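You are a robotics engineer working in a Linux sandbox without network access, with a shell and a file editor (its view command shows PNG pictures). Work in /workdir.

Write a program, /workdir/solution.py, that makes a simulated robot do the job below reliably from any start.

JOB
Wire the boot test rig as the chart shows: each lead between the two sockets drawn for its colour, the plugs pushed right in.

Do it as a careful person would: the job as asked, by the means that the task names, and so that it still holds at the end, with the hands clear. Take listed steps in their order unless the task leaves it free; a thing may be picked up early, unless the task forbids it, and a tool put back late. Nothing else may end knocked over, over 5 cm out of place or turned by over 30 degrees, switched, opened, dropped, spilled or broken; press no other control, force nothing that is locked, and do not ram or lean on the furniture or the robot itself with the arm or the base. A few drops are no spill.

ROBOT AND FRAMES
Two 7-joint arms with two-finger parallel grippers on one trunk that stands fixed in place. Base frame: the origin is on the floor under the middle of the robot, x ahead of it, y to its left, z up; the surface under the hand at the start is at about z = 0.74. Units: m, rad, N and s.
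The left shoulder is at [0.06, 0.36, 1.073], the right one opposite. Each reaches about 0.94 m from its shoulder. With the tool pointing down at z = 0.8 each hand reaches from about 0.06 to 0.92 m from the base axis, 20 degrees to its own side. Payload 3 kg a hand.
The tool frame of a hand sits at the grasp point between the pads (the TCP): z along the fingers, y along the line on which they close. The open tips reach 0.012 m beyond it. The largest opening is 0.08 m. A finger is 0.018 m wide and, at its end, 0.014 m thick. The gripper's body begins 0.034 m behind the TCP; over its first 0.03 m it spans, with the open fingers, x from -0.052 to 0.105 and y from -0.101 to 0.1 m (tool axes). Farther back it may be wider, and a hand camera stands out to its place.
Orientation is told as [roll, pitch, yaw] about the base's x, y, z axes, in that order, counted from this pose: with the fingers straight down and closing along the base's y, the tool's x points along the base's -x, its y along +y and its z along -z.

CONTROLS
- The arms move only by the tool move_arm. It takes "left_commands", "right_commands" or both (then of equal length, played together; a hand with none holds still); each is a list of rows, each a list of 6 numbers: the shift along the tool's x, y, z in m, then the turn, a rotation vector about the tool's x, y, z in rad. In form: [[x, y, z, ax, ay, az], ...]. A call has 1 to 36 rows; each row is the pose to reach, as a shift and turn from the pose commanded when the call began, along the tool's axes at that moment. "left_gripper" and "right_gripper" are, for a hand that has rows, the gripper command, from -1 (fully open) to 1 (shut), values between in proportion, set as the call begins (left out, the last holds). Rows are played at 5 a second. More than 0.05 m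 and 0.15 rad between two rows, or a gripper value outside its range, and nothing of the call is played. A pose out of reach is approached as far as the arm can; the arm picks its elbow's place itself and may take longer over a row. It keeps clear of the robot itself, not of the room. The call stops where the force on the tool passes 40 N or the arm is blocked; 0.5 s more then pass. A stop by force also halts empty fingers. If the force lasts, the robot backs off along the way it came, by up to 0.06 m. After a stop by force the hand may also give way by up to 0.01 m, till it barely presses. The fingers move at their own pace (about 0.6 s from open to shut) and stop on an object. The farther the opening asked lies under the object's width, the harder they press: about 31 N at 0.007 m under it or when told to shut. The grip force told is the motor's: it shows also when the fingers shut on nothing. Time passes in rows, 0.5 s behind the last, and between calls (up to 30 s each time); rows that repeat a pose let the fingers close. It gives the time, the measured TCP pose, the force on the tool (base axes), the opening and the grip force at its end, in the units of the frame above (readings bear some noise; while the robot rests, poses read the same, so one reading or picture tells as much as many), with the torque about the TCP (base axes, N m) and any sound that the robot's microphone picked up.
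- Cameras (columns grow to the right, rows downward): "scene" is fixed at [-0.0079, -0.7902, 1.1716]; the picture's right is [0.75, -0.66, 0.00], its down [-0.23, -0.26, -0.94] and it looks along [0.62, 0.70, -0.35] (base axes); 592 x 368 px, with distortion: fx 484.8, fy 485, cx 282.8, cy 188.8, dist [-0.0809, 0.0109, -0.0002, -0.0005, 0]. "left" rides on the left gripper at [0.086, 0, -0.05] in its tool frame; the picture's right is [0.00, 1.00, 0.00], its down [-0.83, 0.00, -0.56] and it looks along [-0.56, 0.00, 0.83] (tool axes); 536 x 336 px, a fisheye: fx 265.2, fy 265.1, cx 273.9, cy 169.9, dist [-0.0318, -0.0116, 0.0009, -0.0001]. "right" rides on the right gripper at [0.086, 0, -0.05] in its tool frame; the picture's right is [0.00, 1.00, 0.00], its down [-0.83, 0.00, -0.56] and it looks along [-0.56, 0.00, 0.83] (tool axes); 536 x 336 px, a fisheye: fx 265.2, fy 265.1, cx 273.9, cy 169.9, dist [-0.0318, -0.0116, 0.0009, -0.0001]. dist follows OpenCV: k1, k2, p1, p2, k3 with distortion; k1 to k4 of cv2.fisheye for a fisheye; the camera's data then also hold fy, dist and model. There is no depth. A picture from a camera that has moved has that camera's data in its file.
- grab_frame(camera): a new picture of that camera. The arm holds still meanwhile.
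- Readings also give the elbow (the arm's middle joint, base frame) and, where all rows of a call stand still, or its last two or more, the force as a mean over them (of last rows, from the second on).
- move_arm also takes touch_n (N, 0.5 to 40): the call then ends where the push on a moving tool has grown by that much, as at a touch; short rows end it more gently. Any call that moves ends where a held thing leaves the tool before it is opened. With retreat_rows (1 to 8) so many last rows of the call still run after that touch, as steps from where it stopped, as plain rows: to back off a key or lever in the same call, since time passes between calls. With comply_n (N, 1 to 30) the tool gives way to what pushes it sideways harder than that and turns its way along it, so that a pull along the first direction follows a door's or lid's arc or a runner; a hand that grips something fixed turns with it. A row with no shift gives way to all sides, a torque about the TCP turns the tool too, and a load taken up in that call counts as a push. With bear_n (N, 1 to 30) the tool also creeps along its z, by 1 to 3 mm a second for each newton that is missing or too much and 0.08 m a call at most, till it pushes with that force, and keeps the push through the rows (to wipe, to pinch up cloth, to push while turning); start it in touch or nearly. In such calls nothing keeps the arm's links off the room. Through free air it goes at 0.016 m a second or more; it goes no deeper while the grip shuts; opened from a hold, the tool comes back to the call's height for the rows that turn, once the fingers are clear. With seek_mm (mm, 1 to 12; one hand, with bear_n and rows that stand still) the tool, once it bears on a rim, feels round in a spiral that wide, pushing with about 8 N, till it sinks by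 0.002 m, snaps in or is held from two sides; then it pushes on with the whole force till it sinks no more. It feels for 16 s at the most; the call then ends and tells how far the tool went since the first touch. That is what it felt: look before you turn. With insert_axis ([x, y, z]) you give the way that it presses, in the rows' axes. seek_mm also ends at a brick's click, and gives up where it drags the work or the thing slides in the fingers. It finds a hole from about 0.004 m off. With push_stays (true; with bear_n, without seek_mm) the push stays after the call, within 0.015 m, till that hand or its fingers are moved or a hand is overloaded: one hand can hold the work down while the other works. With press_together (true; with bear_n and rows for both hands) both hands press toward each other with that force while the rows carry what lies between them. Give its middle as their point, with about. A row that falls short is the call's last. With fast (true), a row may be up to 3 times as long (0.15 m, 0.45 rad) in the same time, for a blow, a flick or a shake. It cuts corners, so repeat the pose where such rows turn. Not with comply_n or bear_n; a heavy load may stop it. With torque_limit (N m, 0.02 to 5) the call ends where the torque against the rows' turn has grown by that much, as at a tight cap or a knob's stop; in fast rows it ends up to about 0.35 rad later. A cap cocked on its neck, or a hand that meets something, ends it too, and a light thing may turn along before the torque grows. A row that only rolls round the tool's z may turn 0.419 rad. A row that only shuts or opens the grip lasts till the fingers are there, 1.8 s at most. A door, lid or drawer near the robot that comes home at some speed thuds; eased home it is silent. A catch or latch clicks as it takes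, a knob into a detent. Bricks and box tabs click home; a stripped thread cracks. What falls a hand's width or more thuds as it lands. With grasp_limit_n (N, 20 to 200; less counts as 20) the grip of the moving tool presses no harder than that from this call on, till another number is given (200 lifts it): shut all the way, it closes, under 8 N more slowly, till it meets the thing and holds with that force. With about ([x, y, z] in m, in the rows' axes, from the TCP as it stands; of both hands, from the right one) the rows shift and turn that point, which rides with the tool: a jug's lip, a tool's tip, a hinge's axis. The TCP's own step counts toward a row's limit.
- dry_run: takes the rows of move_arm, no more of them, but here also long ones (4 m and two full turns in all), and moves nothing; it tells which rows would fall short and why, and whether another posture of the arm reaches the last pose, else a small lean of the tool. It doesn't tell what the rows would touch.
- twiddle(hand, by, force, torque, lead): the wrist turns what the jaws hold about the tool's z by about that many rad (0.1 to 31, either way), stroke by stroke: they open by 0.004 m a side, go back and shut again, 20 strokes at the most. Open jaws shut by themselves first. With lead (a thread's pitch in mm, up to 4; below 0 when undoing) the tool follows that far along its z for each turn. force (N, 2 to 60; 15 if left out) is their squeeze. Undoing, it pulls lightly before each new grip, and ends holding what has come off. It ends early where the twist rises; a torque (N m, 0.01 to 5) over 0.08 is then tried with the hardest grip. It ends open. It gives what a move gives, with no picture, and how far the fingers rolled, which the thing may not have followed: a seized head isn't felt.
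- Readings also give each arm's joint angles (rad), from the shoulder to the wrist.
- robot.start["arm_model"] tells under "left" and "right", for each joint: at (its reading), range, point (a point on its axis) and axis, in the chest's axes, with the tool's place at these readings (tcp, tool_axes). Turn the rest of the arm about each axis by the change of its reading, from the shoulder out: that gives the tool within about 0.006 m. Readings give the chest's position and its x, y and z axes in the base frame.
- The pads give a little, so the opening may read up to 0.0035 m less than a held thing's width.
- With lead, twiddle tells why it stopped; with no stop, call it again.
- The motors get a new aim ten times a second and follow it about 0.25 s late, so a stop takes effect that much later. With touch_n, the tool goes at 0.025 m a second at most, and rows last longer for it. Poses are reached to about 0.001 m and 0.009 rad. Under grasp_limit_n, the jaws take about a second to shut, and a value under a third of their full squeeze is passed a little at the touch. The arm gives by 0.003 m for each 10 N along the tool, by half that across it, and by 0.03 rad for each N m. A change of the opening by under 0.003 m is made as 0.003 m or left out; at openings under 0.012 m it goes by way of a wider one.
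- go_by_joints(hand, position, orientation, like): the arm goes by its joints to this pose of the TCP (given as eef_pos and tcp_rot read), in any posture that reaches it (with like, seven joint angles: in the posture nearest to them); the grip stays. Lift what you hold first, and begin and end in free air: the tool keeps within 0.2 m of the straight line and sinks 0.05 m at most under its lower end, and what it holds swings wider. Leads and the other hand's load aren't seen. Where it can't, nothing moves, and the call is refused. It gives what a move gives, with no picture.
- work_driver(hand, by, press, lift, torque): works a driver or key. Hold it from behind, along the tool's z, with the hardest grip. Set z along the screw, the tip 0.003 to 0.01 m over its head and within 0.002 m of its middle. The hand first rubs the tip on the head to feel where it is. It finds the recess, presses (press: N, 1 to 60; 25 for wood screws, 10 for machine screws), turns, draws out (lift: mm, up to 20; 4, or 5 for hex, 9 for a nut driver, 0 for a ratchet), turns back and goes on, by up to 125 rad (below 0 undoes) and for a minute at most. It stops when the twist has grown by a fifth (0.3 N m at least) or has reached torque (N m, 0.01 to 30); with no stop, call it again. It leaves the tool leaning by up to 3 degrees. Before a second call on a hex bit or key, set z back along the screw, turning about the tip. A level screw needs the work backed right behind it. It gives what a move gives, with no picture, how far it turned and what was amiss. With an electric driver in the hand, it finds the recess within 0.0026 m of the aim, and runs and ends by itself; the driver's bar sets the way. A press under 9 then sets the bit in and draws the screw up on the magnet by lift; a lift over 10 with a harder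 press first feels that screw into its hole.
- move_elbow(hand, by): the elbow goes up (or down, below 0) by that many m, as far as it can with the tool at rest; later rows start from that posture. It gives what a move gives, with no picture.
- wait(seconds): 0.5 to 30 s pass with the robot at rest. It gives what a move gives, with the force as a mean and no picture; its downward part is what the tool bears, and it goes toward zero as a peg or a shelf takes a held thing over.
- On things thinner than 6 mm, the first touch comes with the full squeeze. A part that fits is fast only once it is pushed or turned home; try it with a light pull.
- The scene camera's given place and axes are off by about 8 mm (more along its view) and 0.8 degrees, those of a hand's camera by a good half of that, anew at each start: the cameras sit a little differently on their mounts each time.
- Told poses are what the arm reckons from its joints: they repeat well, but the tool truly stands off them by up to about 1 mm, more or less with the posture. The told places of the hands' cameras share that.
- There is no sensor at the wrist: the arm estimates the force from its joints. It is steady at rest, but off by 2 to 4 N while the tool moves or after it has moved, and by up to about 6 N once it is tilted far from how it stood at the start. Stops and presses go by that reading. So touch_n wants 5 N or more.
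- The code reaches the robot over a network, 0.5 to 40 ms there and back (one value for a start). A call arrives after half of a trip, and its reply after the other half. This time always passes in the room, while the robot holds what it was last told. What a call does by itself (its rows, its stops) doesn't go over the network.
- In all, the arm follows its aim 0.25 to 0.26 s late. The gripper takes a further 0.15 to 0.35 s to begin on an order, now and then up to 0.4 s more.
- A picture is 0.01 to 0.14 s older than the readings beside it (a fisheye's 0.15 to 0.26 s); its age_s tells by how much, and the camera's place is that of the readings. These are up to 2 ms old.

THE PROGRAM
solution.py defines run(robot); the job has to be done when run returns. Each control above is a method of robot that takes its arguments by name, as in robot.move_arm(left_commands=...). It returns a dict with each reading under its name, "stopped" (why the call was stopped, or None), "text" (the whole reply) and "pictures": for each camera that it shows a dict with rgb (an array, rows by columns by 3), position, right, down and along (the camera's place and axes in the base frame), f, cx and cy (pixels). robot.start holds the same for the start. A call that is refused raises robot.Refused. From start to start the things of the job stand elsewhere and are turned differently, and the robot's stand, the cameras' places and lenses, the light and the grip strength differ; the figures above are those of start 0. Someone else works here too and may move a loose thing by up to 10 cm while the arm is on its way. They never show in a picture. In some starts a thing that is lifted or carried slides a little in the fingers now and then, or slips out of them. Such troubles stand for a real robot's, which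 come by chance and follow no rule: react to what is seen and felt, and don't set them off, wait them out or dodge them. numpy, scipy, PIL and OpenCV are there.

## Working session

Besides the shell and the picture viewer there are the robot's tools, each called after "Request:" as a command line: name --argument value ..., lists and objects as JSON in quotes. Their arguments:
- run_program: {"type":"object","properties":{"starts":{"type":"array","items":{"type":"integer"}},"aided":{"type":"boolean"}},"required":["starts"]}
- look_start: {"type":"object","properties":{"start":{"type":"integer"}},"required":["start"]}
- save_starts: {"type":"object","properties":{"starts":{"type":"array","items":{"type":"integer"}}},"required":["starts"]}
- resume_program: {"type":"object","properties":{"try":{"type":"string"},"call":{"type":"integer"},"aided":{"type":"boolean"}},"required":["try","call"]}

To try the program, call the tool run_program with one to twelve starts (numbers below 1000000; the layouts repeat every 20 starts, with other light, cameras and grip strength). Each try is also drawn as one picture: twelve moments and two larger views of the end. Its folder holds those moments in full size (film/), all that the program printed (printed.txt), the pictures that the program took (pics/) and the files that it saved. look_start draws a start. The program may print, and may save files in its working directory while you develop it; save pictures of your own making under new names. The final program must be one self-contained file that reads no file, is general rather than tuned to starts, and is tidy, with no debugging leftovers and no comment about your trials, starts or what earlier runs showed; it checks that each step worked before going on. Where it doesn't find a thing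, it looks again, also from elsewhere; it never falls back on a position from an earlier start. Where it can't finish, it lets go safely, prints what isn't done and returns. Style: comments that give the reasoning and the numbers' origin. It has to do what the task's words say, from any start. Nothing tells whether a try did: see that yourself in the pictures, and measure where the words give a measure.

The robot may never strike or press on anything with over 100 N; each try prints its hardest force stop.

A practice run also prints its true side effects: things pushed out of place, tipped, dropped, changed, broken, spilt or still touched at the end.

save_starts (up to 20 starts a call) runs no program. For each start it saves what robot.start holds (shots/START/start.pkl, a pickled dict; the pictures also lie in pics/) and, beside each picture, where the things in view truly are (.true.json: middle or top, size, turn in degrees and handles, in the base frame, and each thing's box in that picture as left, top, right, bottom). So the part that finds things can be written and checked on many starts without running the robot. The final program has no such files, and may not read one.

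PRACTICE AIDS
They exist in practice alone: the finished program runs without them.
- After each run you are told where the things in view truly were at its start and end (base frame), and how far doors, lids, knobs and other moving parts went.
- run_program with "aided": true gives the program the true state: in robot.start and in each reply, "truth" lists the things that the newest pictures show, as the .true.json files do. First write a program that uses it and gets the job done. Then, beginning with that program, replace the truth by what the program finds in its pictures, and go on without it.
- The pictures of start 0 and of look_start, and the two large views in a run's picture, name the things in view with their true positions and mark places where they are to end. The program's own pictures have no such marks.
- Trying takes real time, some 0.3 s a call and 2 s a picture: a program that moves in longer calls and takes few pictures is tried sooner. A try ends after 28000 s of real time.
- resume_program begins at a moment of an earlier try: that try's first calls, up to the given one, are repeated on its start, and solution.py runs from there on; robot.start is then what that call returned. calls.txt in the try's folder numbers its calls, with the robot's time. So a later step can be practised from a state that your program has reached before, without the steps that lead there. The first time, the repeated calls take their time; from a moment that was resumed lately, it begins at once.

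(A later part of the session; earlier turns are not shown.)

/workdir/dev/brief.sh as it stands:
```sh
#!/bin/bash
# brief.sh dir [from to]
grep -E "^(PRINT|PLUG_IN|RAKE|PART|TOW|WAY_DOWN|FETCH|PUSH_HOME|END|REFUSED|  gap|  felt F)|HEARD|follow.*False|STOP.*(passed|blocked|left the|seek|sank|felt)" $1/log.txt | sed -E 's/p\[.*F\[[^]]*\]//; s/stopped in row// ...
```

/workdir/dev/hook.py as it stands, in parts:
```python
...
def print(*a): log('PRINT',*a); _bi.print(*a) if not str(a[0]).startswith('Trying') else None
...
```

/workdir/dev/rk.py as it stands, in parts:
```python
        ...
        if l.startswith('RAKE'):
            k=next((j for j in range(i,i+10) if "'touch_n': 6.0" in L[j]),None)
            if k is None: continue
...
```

```bash
cd /workdir; ls runs | tail -2; grep -v "follow\|PIC\|search" runs/037_start777009/log.txt | sed -E "s/T\[[^]]*\]//; s/ r\[[^]]*\]//; s/'(left|right)_gripper'/g/; s/'touch_n'/t/" | cut -c1-150 | grep -v "^  #" | head -40; sed -n '375,409p' runs/036_start777009/calls.txt | awk '{printf "%s:%s ",$1,substr($4,1,4)}'; echo; grep -n grab_frame runs/036_start777009/calls.txt | wc -l; ls runs/036_start777009/pics/*.png | wc -l
```

```text
036_start90010
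037_start777009
CALIBRATE left
  calibrate (    ) [-0.0, -0.005, 0.002, -0.001, 0.006, -0.007] -> 0.1223 
CALIBRATE right
  calibrate (    ) [0.001, -0.0, 0.016, -0.003, -0.002, 0.001] -> 0.1289 
ADVANCE yellow
OVERVIEW
CLOSE_VIEW [0.614, -0.038, 0.74]
CLOSE_VIEW [0.611, 0.132, 0.74]
CLOSE_VIEW [0.617, -0.208, 0.74]
CLOSE_VIEW [0.458, 0.259, 0.74]
CLOSE_VIEW [0.47, -0.341, 0.74]
CLOSE_VIEW [0.434, -0.042, 0.74]
OVERVIEW
ADVANCE yellow
OVERVIEW
CLOSE_VIEW [0.613, -0.038, 0.74]
CLOSE_VIEW [0.61, 0.132, 0.74]
CLOSE_VIEW [0.617, -0.208, 0.74]
CLOSE_VIEW [0.458, 0.259, 0.74]
CLOSE_VIEW [0.469, -0.341, 0.74]
CLOSE_VIEW [0.433, -0.041, 0.74]
OVERVIEW
PRINT [('ammeter', 'COM'), ('dock', '+')]
END sim 1143.5 calls 62 cpu 8
375:move 376:move 377:move 378:move 379:move 380:move 381:move 382:move 383:move 384:move 385:move 386:grab 387:move 388:grab 389:move 390:grab 391:move 392:move 393:grab 394:move 395:grab 396:move 397:grab 398:dry_ 399:move 400:move 401:move 402:move 403:move 404:move 405:move 406:move 407:move 408:move 409:move 
135
138
```

```bash
cd /workdir && cat > dev/callof.py <<'EOF'
# callof.py dir pic... : the call number of a picture
import sys,glob,os
d=sys.argv[1]; P=sorted(int(os.path.basename(f).split('_')[0]) for f in glob.glob(d+'/pics/*.png'))[3:]
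G=[l.split()[0] for l in open(d+'/calls.txt') if 'grab' in l]
print(len(P),len(G),[G[P.index(int(k))] for k in sys.argv[2:]])
EOF
python dev/callof.py runs/036_start777009 383 404 423; python dev/callof.py runs/036_start90010 33 143 180 219 438
```

```text
135 135 ['333', '352', '370']
233 233 ['26', '114', '147', '182', '388']
```

Request:
resume_program --try "036_start777009" --call 352 --aided true

```text
start 777009: the program ran to its end; ended at 1488 s after 233 calls; force stops 0; side effects: none; picture: runs/038_start777009/film.png
truly, at the start (base frame, m): black lead middle [0.571, 0.272, 0.743]; black test plug middle [0.545, 0.102, 0.746], turned -1.0 degrees; black test plug middle [0.593, 0.102, 0.746], turned 0.0 degrees; red lead middle [0.503, -0.144, 0.747]; red test plug middle [0.538, -0.028, 0.747], turned -31.0 degrees; red test plug middle [0.584, -0.034, 0.746], turned -30.0 degrees; yellow lead middle [0.498, 0.098, 0.743]; yellow test plug middle [0.438, -0.017, 0.746], turned -17.0 degrees; yellow test plug middle [0.484, -0.031, 0.746], turned -17.0 degrees; white lead middle [0.536, -0.271, 0.742]; white data plug middle [0.448, -0.123, 0.744], turned 26.0 degrees; white data plug middle [0.485, -0.117, 0.744], turned 19.0 degrees; boot dock middle [0.771, -0.203, 0.774], turned -90.0 degrees; ammeter middle [0.762, -0.04, 0.782], turned -91.0 degrees; bench supply middle [0.75, 0.139, 0.787], turned -84.0 degrees; wiring chart middle [0.977, -0.074, 0.917], turned -86.0 degrees
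truly, at the end (base frame, m): black lead middle [0.568, -0.075, 0.761]; black test plug middle [0.657, 0.145, 0.774], turned 97.0 degrees; black test plug middle [0.681, -0.202, 0.774], turned 90.0 degrees; red lead middle [0.583, -0.022, 0.763]; red test plug middle [0.666, 0.07, 0.774], turned -83.0 degrees; red test plug middle [0.678, 0.005, 0.774], turned 88.0 degrees; yellow lead middle [0.525, -0.091, 0.762]; yellow test plug middle [0.682, -0.16, 0.774], turned -90.0 degrees; yellow test plug middle [0.495, -0.106, 0.746], turned -34.0 degrees; white lead middle [0.549, -0.038, 0.756]; white data plug middle [0.647, 0.181, 0.774], turned -80.0 degrees; white data plug middle [0.677, -0.246, 0.774], turned -93.0 degrees; ammeter middle [0.767, -0.04, 0.782], turned -92.0 degrees; boot dock middle [0.772, -0.204, 0.774], turned -90.0 degrees; bench supply middle [0.749, 0.137, 0.787], turned -83.0 degrees
[('ammeter', 'COM')]
```

```bash
cd /workdir && D=runs/038_start777009; dev/brief.sh $D; sed -i 's/td=next((m for m in L\[i:i+3\] if m.startswith(.TOUCH_DOWN.)),None)/td=next((m for m in L[i:i+2] if m.startswith("TOUCH_DOWN")),None)/' dev/seq.py; python dev/seq.py /tmp/o.png "^(PLUG_IN|TOW|PART|RAKE)" 10 $D; grep -A6 "^PART" $D/log.txt | sed -E "s/T\[[^]]*\]//; s/ r\[[^]]*\]//; s/'(left|right)_gripper'/g/; s/'touch_n'/t/" | cut -c1-130 | head -16
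```

```text
PART <yellow [0.52, 0.246] -96 s1.02 n50>  left 
PART <yellow [0.532, 0.226] -96 s1.09 n45>  left 
PLUG_IN <yellow [0.517, 0.246] -101 s1.20 n50>  left (dock +) +snap@1058.9
TOW <yellow [0.578, 0.105] 64 s1.03 n50> body left 
WAY_DOWN 0.7547
TOW <yellow [0.57, 0.105] 77 s0.99 n50> {'room': 0.0} left 
WAY_DOWN 0.7520
TOW <yellow [0.563, 0.102] 75 s1.20 n50> {'room': 0.0} left 
WAY_DOWN 0.7547
TOW <yellow [0.553, 0.102] 85 s1.20 n50> cable left 
TOW <yellow [0.544, -0.122] 98 s1.20 n50> body left 
PLUG_IN <yellow [0.463, -0.101] -107 s1.20 n50>  left (ammeter COM)
  follow  ammeter -> False 0.30 dz 1.6 err 2.0 0.7 -0.4d
! the ammeter is not in sight
TOW <yellow [0.46, 0.059] 43 s0.94 n10> body left 
PRINT [('ammeter', 'COM')]
END sim 1488.5 calls 233 cpu 28
PART <yellow [0.52, 0.246] -96 s1.02 n50 err 0.1 -0.9 z6.0 -2d t90> ((dock +) (ammeter COM))  left 
  #34 932.9 l n9 {g: 1.0} p[0.5296, 0.2444, 0.8753] F[-0.1, -0.7, 1.2]  w0.0  
  #35 937.6 l n21 {t: 10.0} p[0.5296, 0.2442, 0.7709] F[-0.9, -0.6, 1.7]  w0.0  
  #36 939.6 l n7 {t: 6.0} p[0.5302, 0.2449, 0.7648] F[-1.2, -0.9, 5.2]  w0.0  STOP 7 (left): touch
  #37 941.5 l n15 {t: 10.0} p[0.522, 0.2452, 0.7653] F[0.7, -0.5, 7.5]  w0.0  STOP 7 (left): touch
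  #38 942.9 l n4 {g: 1.0} p[0.5235, 0.2452, 0.7648] F[1.8, -0.6, 8.7]  w0.0  
  #39 948.0 l n23 {t: 8.0} p[0.5228, 0.2459, 0.8723] F[-2.0, -2.0, 1.0]  w0.0  
--
PART <yellow [0.532, 0.226] -96 s1.09 n45 err 0.3 -0.5 z6.0 -0d t90> ((ammeter COM) (dock +))  left 
  #48 964.2 l n4 {g: 1.0} p[0.5226, 0.2267, 0.8755] F[-0.2, 0.4, 1.3]  w0.0  
  #49 968.9 l n21 {t: 10.0} p[0.5219, 0.2264, 0.7701] F[-0.9, -1.4, 1.3]  w0.0  
  #50 970.9 l n7 {t: 6.0} p[0.522, 0.228, 0.7628] F[-0.5, -2.3, 1.8]  w0.0  
  #51 973.3 l n15 {t: 10.0} p[0.5353, 0.2257, 0.7619] F[-3.1, -1.8, 4.4]  w0.0  STOP 9 (left): touch
  #52 974.6 l n4 {g: 1.0} p[0.535, 0.2257, 0.7616] F[-3.5, -1.6, 4.9]  w0.0  
  #53 979.8 l n23 {t: 8.0} p[0.5354, 0.2257, 0.874] F[-0.4, 0.7, -0.6]  w0.0  
```

View /tmp/o.png

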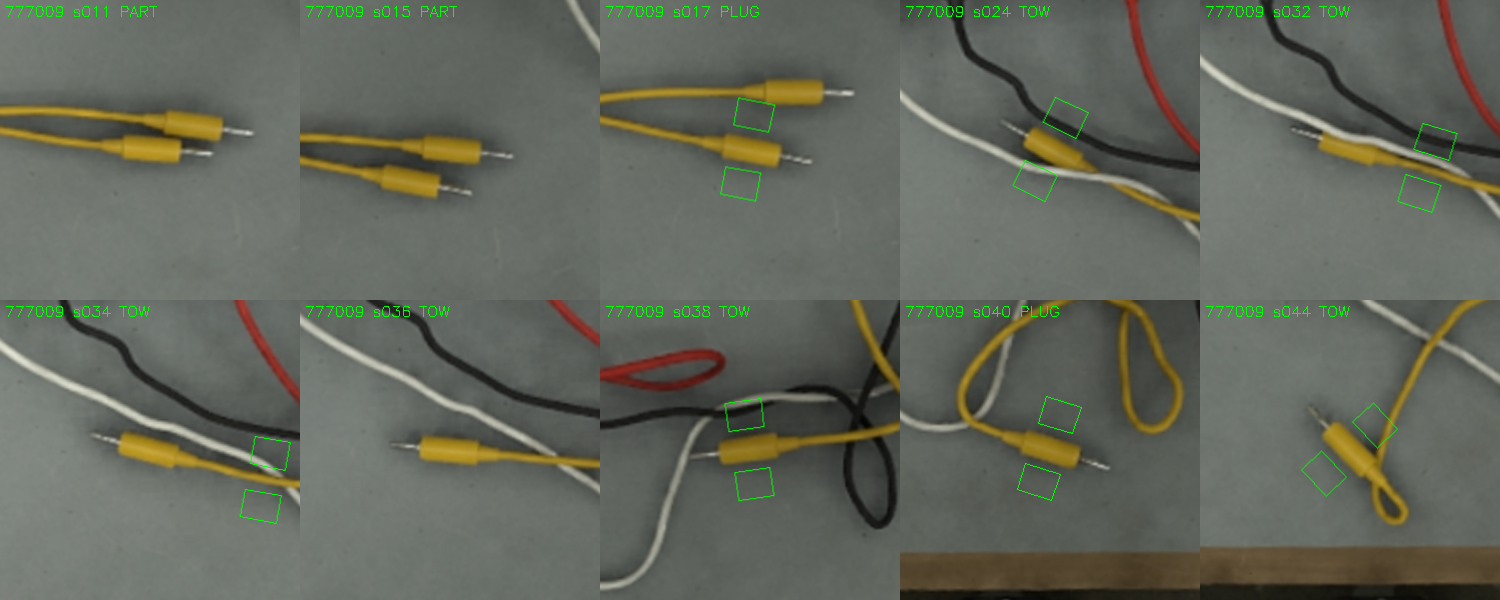

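```bash
cd /workdir && ls src dev runs | head -80 && wc -l src/*.py && cat src/a_facts.py src/e_plan.py
```

```text
dev:
ba.pkl
ba.py
base.py
base2.py
brief.sh
cal.py
cal2.py
callof.py
cam.py
crop.py
e1.py
e2.py
e3.py
e4.py
ed.py
fc.py
fe.py
fs.py
hl.py
hook.py
ins.py
k1.py
k2.py
kin.py
kin_in.py
lay.py
ld.py
lib.py
lint.py
m1.py
m12.pkl
m2.py
mk.sh
mont.py
ov.py
ps.py
ps2.py
raw.py
res.py
rk.py
seq.py
show.py
sum.sh
t1.py
t2.py
t3.py
t4.py
t5.py
t6.py
t7.py
t8.py
td.py
tops.py
tw.py
wedge.py
x1.py
x2.py
x3.py
zs.py

runs:
002_start0
003_start1
004_start10
004_start17
004_start2
004_start3
005_start12
005_start2
006_start12
007_start12
008_start0
008_start1
008_start2
008_start3
009_start0
009_start1
009_start3
009_start4
  150 src/a_facts.py
  308 src/b_rig.py
  327 src/c_map.py
  190 src/d_hand.py
  197 src/e_plan.py
  589 src/f_job.py
 1761 total
"""Wires the boot test rig: four leads, eight plugs, three instruments.

The hand cameras are first calibrated on the instruments' front panels. Then,
plug by plug: find it from above, grip it with the fingers leaning toward its
tip, push it into its socket till it snaps, and look whether it sits flush.
A plug that can't be gripped where it lies is raked or towed to a free place.
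"""
from collections import namedtuple
from functools import partial
from itertools import islice

import cv2
import numpy as np
from scipy.optimize import least_squares, minimize
from scipy.spatial.transform import Rotation

UP = np.array([0.0, 0.0, 1.0])
TABLE_Z = 0.74  # as told; the fingers feel the bench within 1 mm of it, better than pictures tell

# ----------------------------------------------------------------------------
# The rig. Lengths are in m, measured in rectified close-up pictures.
# ----------------------------------------------------------------------------

# The chart, with each lead's left socket first.
CHART = {
    "black": (("supply", "-"), ("dock", "-")),
    "red": (("supply", "+"), ("ammeter", "A")),
    "yellow": (("ammeter", "COM"), ("dock", "+")),
    "white": (("supply", "USB"), ("dock", "USB")),
}

# Paint, as red, green and blue relative to the light grey of a panel.
LIGHT, DARK = (1.0, 1.0, 1.0), (0.15, 0.15, 0.15)
RED, GREEN, BLUE = (1.0, 0.2, 0.2), (0.2, 0.7, 0.3), (0.15, 0.35, 1.0)

SOCKET_HEIGHT = 0.034
CASE_DEPTH = 0.160
# A mark on a panel: its middle (right of the panel's middle, over the bench) and size.
Mark = namedtuple("Mark", "right up width height round paint")
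Case = namedtuple("Case", "width height paint knob marks")


def ring(right, paint):
    return Mark(right, SOCKET_HEIGHT, 0.017, 0.017, True, paint)


def slot(right):
    return Mark(right, SOCKET_HEIGHT, 0.0135, 0.006, False, DARK)


def display(right, up):
    return Mark(right, up, 0.061, 0.022, False, DARK)


CASES = {
    "supply": Case(0.160, 0.095, (0.4, 0.6, 0.75), (0.046, 0.064), {
        "USB": slot(-0.057), "-": ring(-0.019, DARK), "GND": ring(0.019, GREEN),
        "+": ring(0.057, RED), "display": display(-0.040, 0.073)}),
    "ammeter": Case(0.135, 0.085, (1.5, 1.15, 0.2), (0.035, 0.055), {
        "A": ring(-0.042, RED), "COM": ring(0.0, DARK), "V": ring(0.042, BLUE),
        "display": display(-0.0275, 0.063)}),
    "dock": Case(0.140, 0.068, (0.35, 0.35, 0.35), None, {
        "+": ring(-0.044, RED), "-": ring(-0.002, DARK), "USB": slot(0.043)}),
}

# A plug is a metal pin, a body, and a tapered sleeve from which the cable runs.
# twist (rad): a round pin turns freely in its socket, a flat one only by its play.
Shape = namedtuple("Shape", "pin length width height twist")
BANANA = Shape(0.016, 0.030, 0.012, 0.012, 0.12)
USB = Shape(0.009, 0.028, 0.016, 0.008, 0.03)
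SLEEVE = 0.009
SHAPES = {"black": BANANA, "red": BANANA, "yellow": BANANA, "white": USB}
LEAD_LENGTHS = {"black": 0.62, "red": 0.45, "yellow": 0.44, "white": 0.60}  # between the plugs' middles

# ----------------------------------------------------------------------------
# The gripper, in tool axes.
# ----------------------------------------------------------------------------

CAMERA = np.array([0.086, 0.0, -0.05])
CAMERA_AXES = np.array([[0.0, 1.0, 0.0], [-0.83, 0.0, -0.56], [-0.56, 0.0, 0.83]])  # right, down, along
FINGER_TIP, FINGER_WIDTH, FINGER_THICKNESS = 0.012, 0.018, 0.014
FULL_OPENING = 0.08
# Boxes (x from, x to, half of y, z from, z to) round the body, the block on its
# back, the camera and the wrist: the told spans, split up after a side view.
HAND_BOXES = ((-0.020, 0.020, 0.101, -0.065, -0.034), (-0.031, 0.031, 0.106, -0.135, -0.065),
              (-0.052, -0.028, 0.017, -0.082, -0.046), (0.070, 0.105, 0.014, -0.086, -0.051),
              (-0.050, 0.050, 0.050, -0.210, -0.100))

# Leaning the fingers 25 degrees toward the plug's tip lifts the block 9 mm over
# the supply at a socket, and keeps the camera 2 cm over the bench at the grip.
LEAN = np.radians(25)
# From the front of the plug's body back to the TCP: the pads lie wholly on the
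# body, and the finger tips stay 8 mm off the panel when the plug is home.
GRIP_BACK = 0.021
SIDE_GAP = 0.0045  # pad to plug before closing: three times the error of a sighting


class Setback(Exception):
    """A step didn't work; the job looks again and retries."""


class Caught(Exception):
    """The hand can't move away without dragging something along."""


def heading(yaw):
    return np.array([np.cos(yaw), np.sin(yaw), 0.0])


def turned(yaw):
    """Axes ahead, left and up of something that heads this way."""
    c, s = np.cos(yaw), np.sin(yaw)
    return np.array([[c, -s, 0.0], [s, c, 0.0], [0.0, 0.0, 1.0]])


def tool_axes(yaw, lean):
    """The fingers lean from straight down toward the heading; the camera is behind them."""
    c, s = np.cos(lean), np.sin(lean)
    return turned(yaw) @ np.array([[-c, 0.0, s], [0.0, 1.0, 0.0], [-s, 0.0, -c]])


def wrapped(angle):
    return (angle + np.pi) % (2 * np.pi) - np.pi


def tip_drop(lean):
    """How far the lowest edge of the leaning fingers is under the TCP."""
    return FINGER_TIP * np.cos(lean) + FINGER_WIDTH / 2 * abs(np.sin(lean))


def ramp(values, zero, one):
    return np.clip((values - zero) / (one - zero), 0.0, 1.0).astype(np.float32)


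def lattice(*spans, step):
    """Points that fill a box, borders included, at most a step apart."""
    ticks = [np.linspace(a, b, int(np.ceil((b - a) / step - 1e-6)) + 1) for a, b in spans]
    return np.stack(np.meshgrid(*ticks, indexing="ij"), -1).reshape(-1, len(spans))


def finger_points(opening):
    """Points on each of the two fingers: its tip, and its thicker root."""
    inner = opening / 2
    finger = np.vstack([lattice((-0.01, 0.01), (inner, inner + FINGER_THICKNESS), (-0.007, FINGER_TIP), step=0.007),
                        lattice((-0.011, 0.011), (inner, inner + 0.027), (-0.034, -0.018), step=0.01)])
    return finger, finger * [1, -1, 1]


def disc(radius):
    return cv2.getStructuringElement(cv2.MORPH_ELLIPSE, (2 * radius + 1, 2 * radius + 1))

# ----------------------------------------------------------------------------
# Where the fingers can go.
# ----------------------------------------------------------------------------

HAND_GAP = 0.006  # hand to instrument: three times the error of their poses
ROOM = 0.001  # finger to another lead: one cell of the map
CORNER = 0.02  # of the fingers' ground: so little of another plug is just pushed aside
CABLE_WIDTH = 0.004
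NECK = 0.072  # so much of a pinched cable is stiff enough to carry its plug ahead of it

# way: in which the lead runs toward its pin there; behind: how far that is from the plug's middle.
Pinch = namedtuple("Pinch", "pose way width behind")


def opening_for(width):
    return width + 2 * SIDE_GAP


def on_bench(place, yaw, lean):
    """The pose with the finger tips on a place on the bench."""
    return np.r_[place + UP * tip_drop(lean), yaw, lean]


def grip_pose(plug):
    return advanced(on_bench(plug.middle, plug.yaw, LEAN), SHAPES[plug.colour].length / 2 - GRIP_BACK)


def grip_clearance(rig, plug):
    return rig.hand_clearance(grip_pose(plug), opening_for(SHAPES[plug.colour].width))


def pinch_ground(width, front=0.009):
    """Points (ahead, left) that two open fingers stand on or sweep. Their outer 2 mm just nudge a cable aside."""
    half = opening_for(width) / 2 + FINGER_THICKNESS - 0.002
    return lattice((-0.01, front), (-half, half), step=0.002)


def nose_ground(shape):
    """The same round the part of a plug that stands out before the fingers."""
    half = shape.width / 2 + 0.005
    return lattice((0.0, shape.length / 2 + shape.pin), (-half, half), step=0.002)


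def room_at(bench, plug, ground):
    """How near anything else comes to this ground round a plug."""
    return bench.read(bench.free_room(plug, 10), placed(ground, (*plug.middle[:2], plug.yaw))).min()


def lies_open(bench, plug):
    """Whether no cable lies across a plug, and the fingers keep off the other plugs, all but a corner."""
    ground = placed(pinch_ground(SHAPES[plug.colour].width), (*plug.middle[:2], plug.yaw))
    return not bench.is_crossed(plug) and bench.read(bench.other_plugs(plug), ground).mean() < CORNER


def grips(bench, plug, room):
    """(grip, pose to lift from), if the plug can be gripped. It is first drawn out from under what lies at its nose."""
    shape, grip = SHAPES[plug.colour], grip_pose(plug)
    free = grip if room_at(bench, plug, nose_ground(shape)) >= ROOM else raised(advanced(grip, -0.03), 0.003)
    # The front halves of the leaning tips are higher than a cable.
    if (room_at(bench, plug, pinch_ground(shape.width, front=0.002)) >= room and lies_open(bench, plug)
            and all(bench.rig.hand_clearance(pose, opening_for(shape.width)) > HAND_GAP for pose in (grip, free))):
        yield grip, free


def pinches_at(rig, place, way, width, behind):
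    """The pinches for which the hand has room at a place on a lead."""
    for turn, lean in ((0.0, 0.0), (np.pi, 0.0), (0.0, LEAN), (np.pi, LEAN)):
        pose = advanced(on_bench(place, way + turn, lean), -FINGER_TIP * np.sin(lean))
        if rig.hand_clearance(pose, opening_for(width)) > HAND_GAP:
            yield Pinch(pose, way, width, behind)


def body_pinches(bench, plug):
    """Pinches on a plug's body; cables beside it don't matter."""
    if lies_open(bench, plug):
        yield from pinches_at(bench.rig, plug.middle, plug.yaw, SHAPES[plug.colour].width, 0.0)


def cable_pinches(bench, plug, farthest=0.25, room=ROOM):
    """Pinches on its cable, the nearest first, from where the fingers are clear of the sleeve."""
    for k in range(7, min(len(plug.cable) - 2, 1 + int(farthest / TRACE_STEP))):
        place, way = plug.cable[k], np.arctan2(*(plug.cable[k - 2] - plug.cable[k + 2])[1::-1])
        ground = placed(pinch_ground(CABLE_WIDTH), (*place[:2], way))
        in_view = bench.read(bench.open_top, ground).mean() > 0.9
        if in_view and bench.read(bench.free_room(plug, k + 10), ground).min() >= room:
            yield from pinches_at(bench.rig, place, way, CABLE_WIDTH, k * TRACE_STEP)


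def underpass_pinches(bench, plug):
    """Pinches beyond where the cable runs under other leads. Lifted from this side, it would wind round them."""
    underpass = bench.last_underpass(plug, 0.12)
    if underpass:
        yield from (pinch for pinch in cable_pinches(bench, plug, 0.2) if pinch.behind > underpass)


def blind_pinches(bench, end):
    """Pinches near where a cable goes out of sight. Its plug, hidden or hanging, is taken to be 12 cm farther on."""
    return (pinch._replace(behind=pinch.behind + 0.12) for pinch in cable_pinches(bench, end, 0.15))


def tows(overview, plug, socket, pinches):
    """(pinch, release, width) of ways to lay a plug down before its socket, or to drag it from where it lies.

    A lifted cable straightens, so its plug comes down in line with the fingers.
    """
    for pose, way, width, behind in islice(pinches, 40):
        if behind > NECK:
            rest = trailing_place(overview, plug, pose, behind)
        else:
            rest = resting_place(overview, plug.colour, socket, behind)
        release = np.r_[rest.middle[:2] - behind * heading(rest.yaw)[:2], pose[2], pose[3] + rest.yaw - way, pose[4]]
        in_view = overview.read(overview.seen, rest.middle[None, None]).all()
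        if in_view and overview.rig.hand_clearance(release, FULL_OPENING) > HAND_GAP:
            yield pose, release, width


def trailing_place(bench, plug, pinch, behind):
    """The freest place, past a pinch that is so far behind a plug, to which the plug can trail after the fingers."""
    away = np.arctan2(*(pinch[:2] - plug.middle[:2])[::-1])
    far, turn = np.array([(far, turn) for far in np.linspace(0.0, 0.14, 8) for turn in np.linspace(-1.6, 1.6, 17)]).T
    ways = np.c_[np.cos(away + turn), np.sin(away + turn)]
    lands, releases = (pinch[:2] + ways * (far + trail)[:, None] for trail in (0.0, behind))
    ground = placed(lattice((-0.03, 0.03), (-0.02, 0.02), step=0.005), np.c_[lands, away + turn])
    room = bench.read(bench.free_room(plug, len(plug.cable)) * bench.bench, ground).min(1)
    # The hand has room from 11 cm before the panels on. The bench ends at 28 cm, and the plug may land 5 cm off.
    middle, yaw = bench.rig.front()
    outs = (middle[:2] - np.array([lands, releases])) @ heading(yaw)[:2]
    trespass = abs(outs - np.clip(outs, 0.11, [[0.22], [0.26]])).max(0)
    for socket in bench.rig.filled.intersection(CHART[plug.colour]):  # 6 cm of slack stay toward a wired end
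        span = np.linalg.norm(releases - bench.rig.mouth(socket)[0][:2], axis=1)
        trespass += np.maximum(span + behind + 0.06 - LEAD_LENGTHS[plug.colour], 0.0)
    best = (np.minimum(room, 0.02) - 0.006 * abs(turn) - 0.03 * far - trespass).argmax()
    return Plug(plug.colour, np.r_[lands[best], TABLE_Z], away + turn[best] + np.pi, 0.0, None)


def rakes(bench, plug):
    """(start, end) of strokes with shut fingers that draw a plug away from the panels."""
    rig = bench.rig
    yaw = rig.nearest_heading(plug.middle)
    room = bench.free_room(plug, 0)
    sole = lattice((-0.009, 0.009), (-FINGER_THICKNESS, FINGER_THICKNESS), step=0.002)
    body = plug.middle + lattice((-1, 1), step=0.2) * heading(plug.yaw) * SHAPES[plug.colour].length / 2
    # Behind the body's middle, the stroke also turns the pin toward the panels.
    for k in (3, 4, 5, 2, 6, 8, 10, 12, 0):
        for beyond in (0.020, 0.025, 0.030) if k < len(plug.cable) else ():
            place = plug.cable[k] + beyond * heading(yaw)
            ground = placed(sole, (*place[:2], yaw))
            to_body = np.linalg.norm(ground[0][:, None] - body[:, :2], axis=2).min() - SHAPES[plug.colour].width / 2
            if min(bench.read(room, ground).min(), to_body) < 0.003:
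                continue
            for lean in (0.0, LEAN):
                start = advanced(on_bench(place, yaw, lean), -FINGER_TIP * np.sin(lean))
                # Half the hand's width and 2 cm: from there a plug can be gripped at any heading.
                short = 0.121 - rig.clearance(plug.cable[k][None])
                end = advanced(start, -np.clip(short, 0.015, 0.07) - (beyond - 0.013))
                if all(rig.hand_clearance(pose, 0.0) > HAND_GAP for pose in np.linspace(start, end, 4)):
                    yield start, end


def partings(bench, plug):
    """(start, end) of strokes that push a plug sideways off another one, by twice a finger's thickness.

    The lowest edge of the shut, leaning fingers fits into the groove between the two plugs.
    """
    width, stroke = SHAPES[plug.colour].width, 2 * FINGER_THICKNESS
    ground = pinch_ground(width)
    crowd = bench.read(bench.other_plugs(plug), placed(ground, (*plug.middle[:2], plug.yaw)))[0]
    way = plug.yaw - np.copysign(np.pi / 2, crowd @ ground[:, 1])
    if crowd.mean() < CORNER or not bench.read(bench.bench, (plug.middle + stroke * heading(way))[None, None]).all():
        return
    edge = FINGER_WIDTH / 2 * np.cos(LEAN) - FINGER_TIP * np.sin(LEAN)  # from the TCP, toward where the hand leans
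    for yaw, lean in ((way + np.pi, LEAN), (way, -LEAN)):
        start = on_bench(plug.middle - (width / 2 + 0.0005 + edge) * heading(way), yaw, lean)
        end = start + np.r_[stroke * heading(way), 0, 0]
        if all(bench.rig.hand_clearance(pose, 0.0) > HAND_GAP for pose in (start, end)):
            yield start, end


def resting_place(bench, colour, socket, behind=0.0):
    """The freest place before a socket to lay a plug down, with so much bench behind it."""
    mouth, yaw = bench.rig.mouth(socket)
    # Not far from the lead's other socket: a stretched cable rolls the plug over or pulls it back.
    midway = bench.rig.midway(colour)
    mouth = midway + np.clip(mouth - midway, -0.06, 0.06)
    spots = np.array([(out, left, turn) for turn in np.linspace(-0.6, 0.6, 5)
                      for out, left in lattice((0.10, 0.22 - behind), (-0.15, 0.15), step=0.01)])
    poses = np.c_[placed(spots[:, :2] * [-1, 1], (*mouth[:2], yaw))[0], yaw + spots[:, 2]]
    ground = np.vstack([pinch_ground(SHAPES[colour].width), nose_ground(SHAPES[colour])])
    room = bench.read(bench.free_room() * bench.bench, placed(ground[::3], poses)).min(1)
    # Room beyond 2 cm is of no use; 10 cm of way count as much as 8 mm of it.
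    worth = np.minimum(room, 0.02) - 0.08 * np.hypot(spots[:, 0] - 0.13, spots[:, 1]) - 0.004 * abs(spots[:, 2])
    for x, y, way in poses[np.argsort(-worth)]:
        plug = Plug(colour, np.array([x, y, TABLE_Z]), way, 0.0, None)
        if grip_clearance(bench.rig, plug) > 3 * HAND_GAP:
            return plug
    raise Setback("there is no place to lay the plug down")
```

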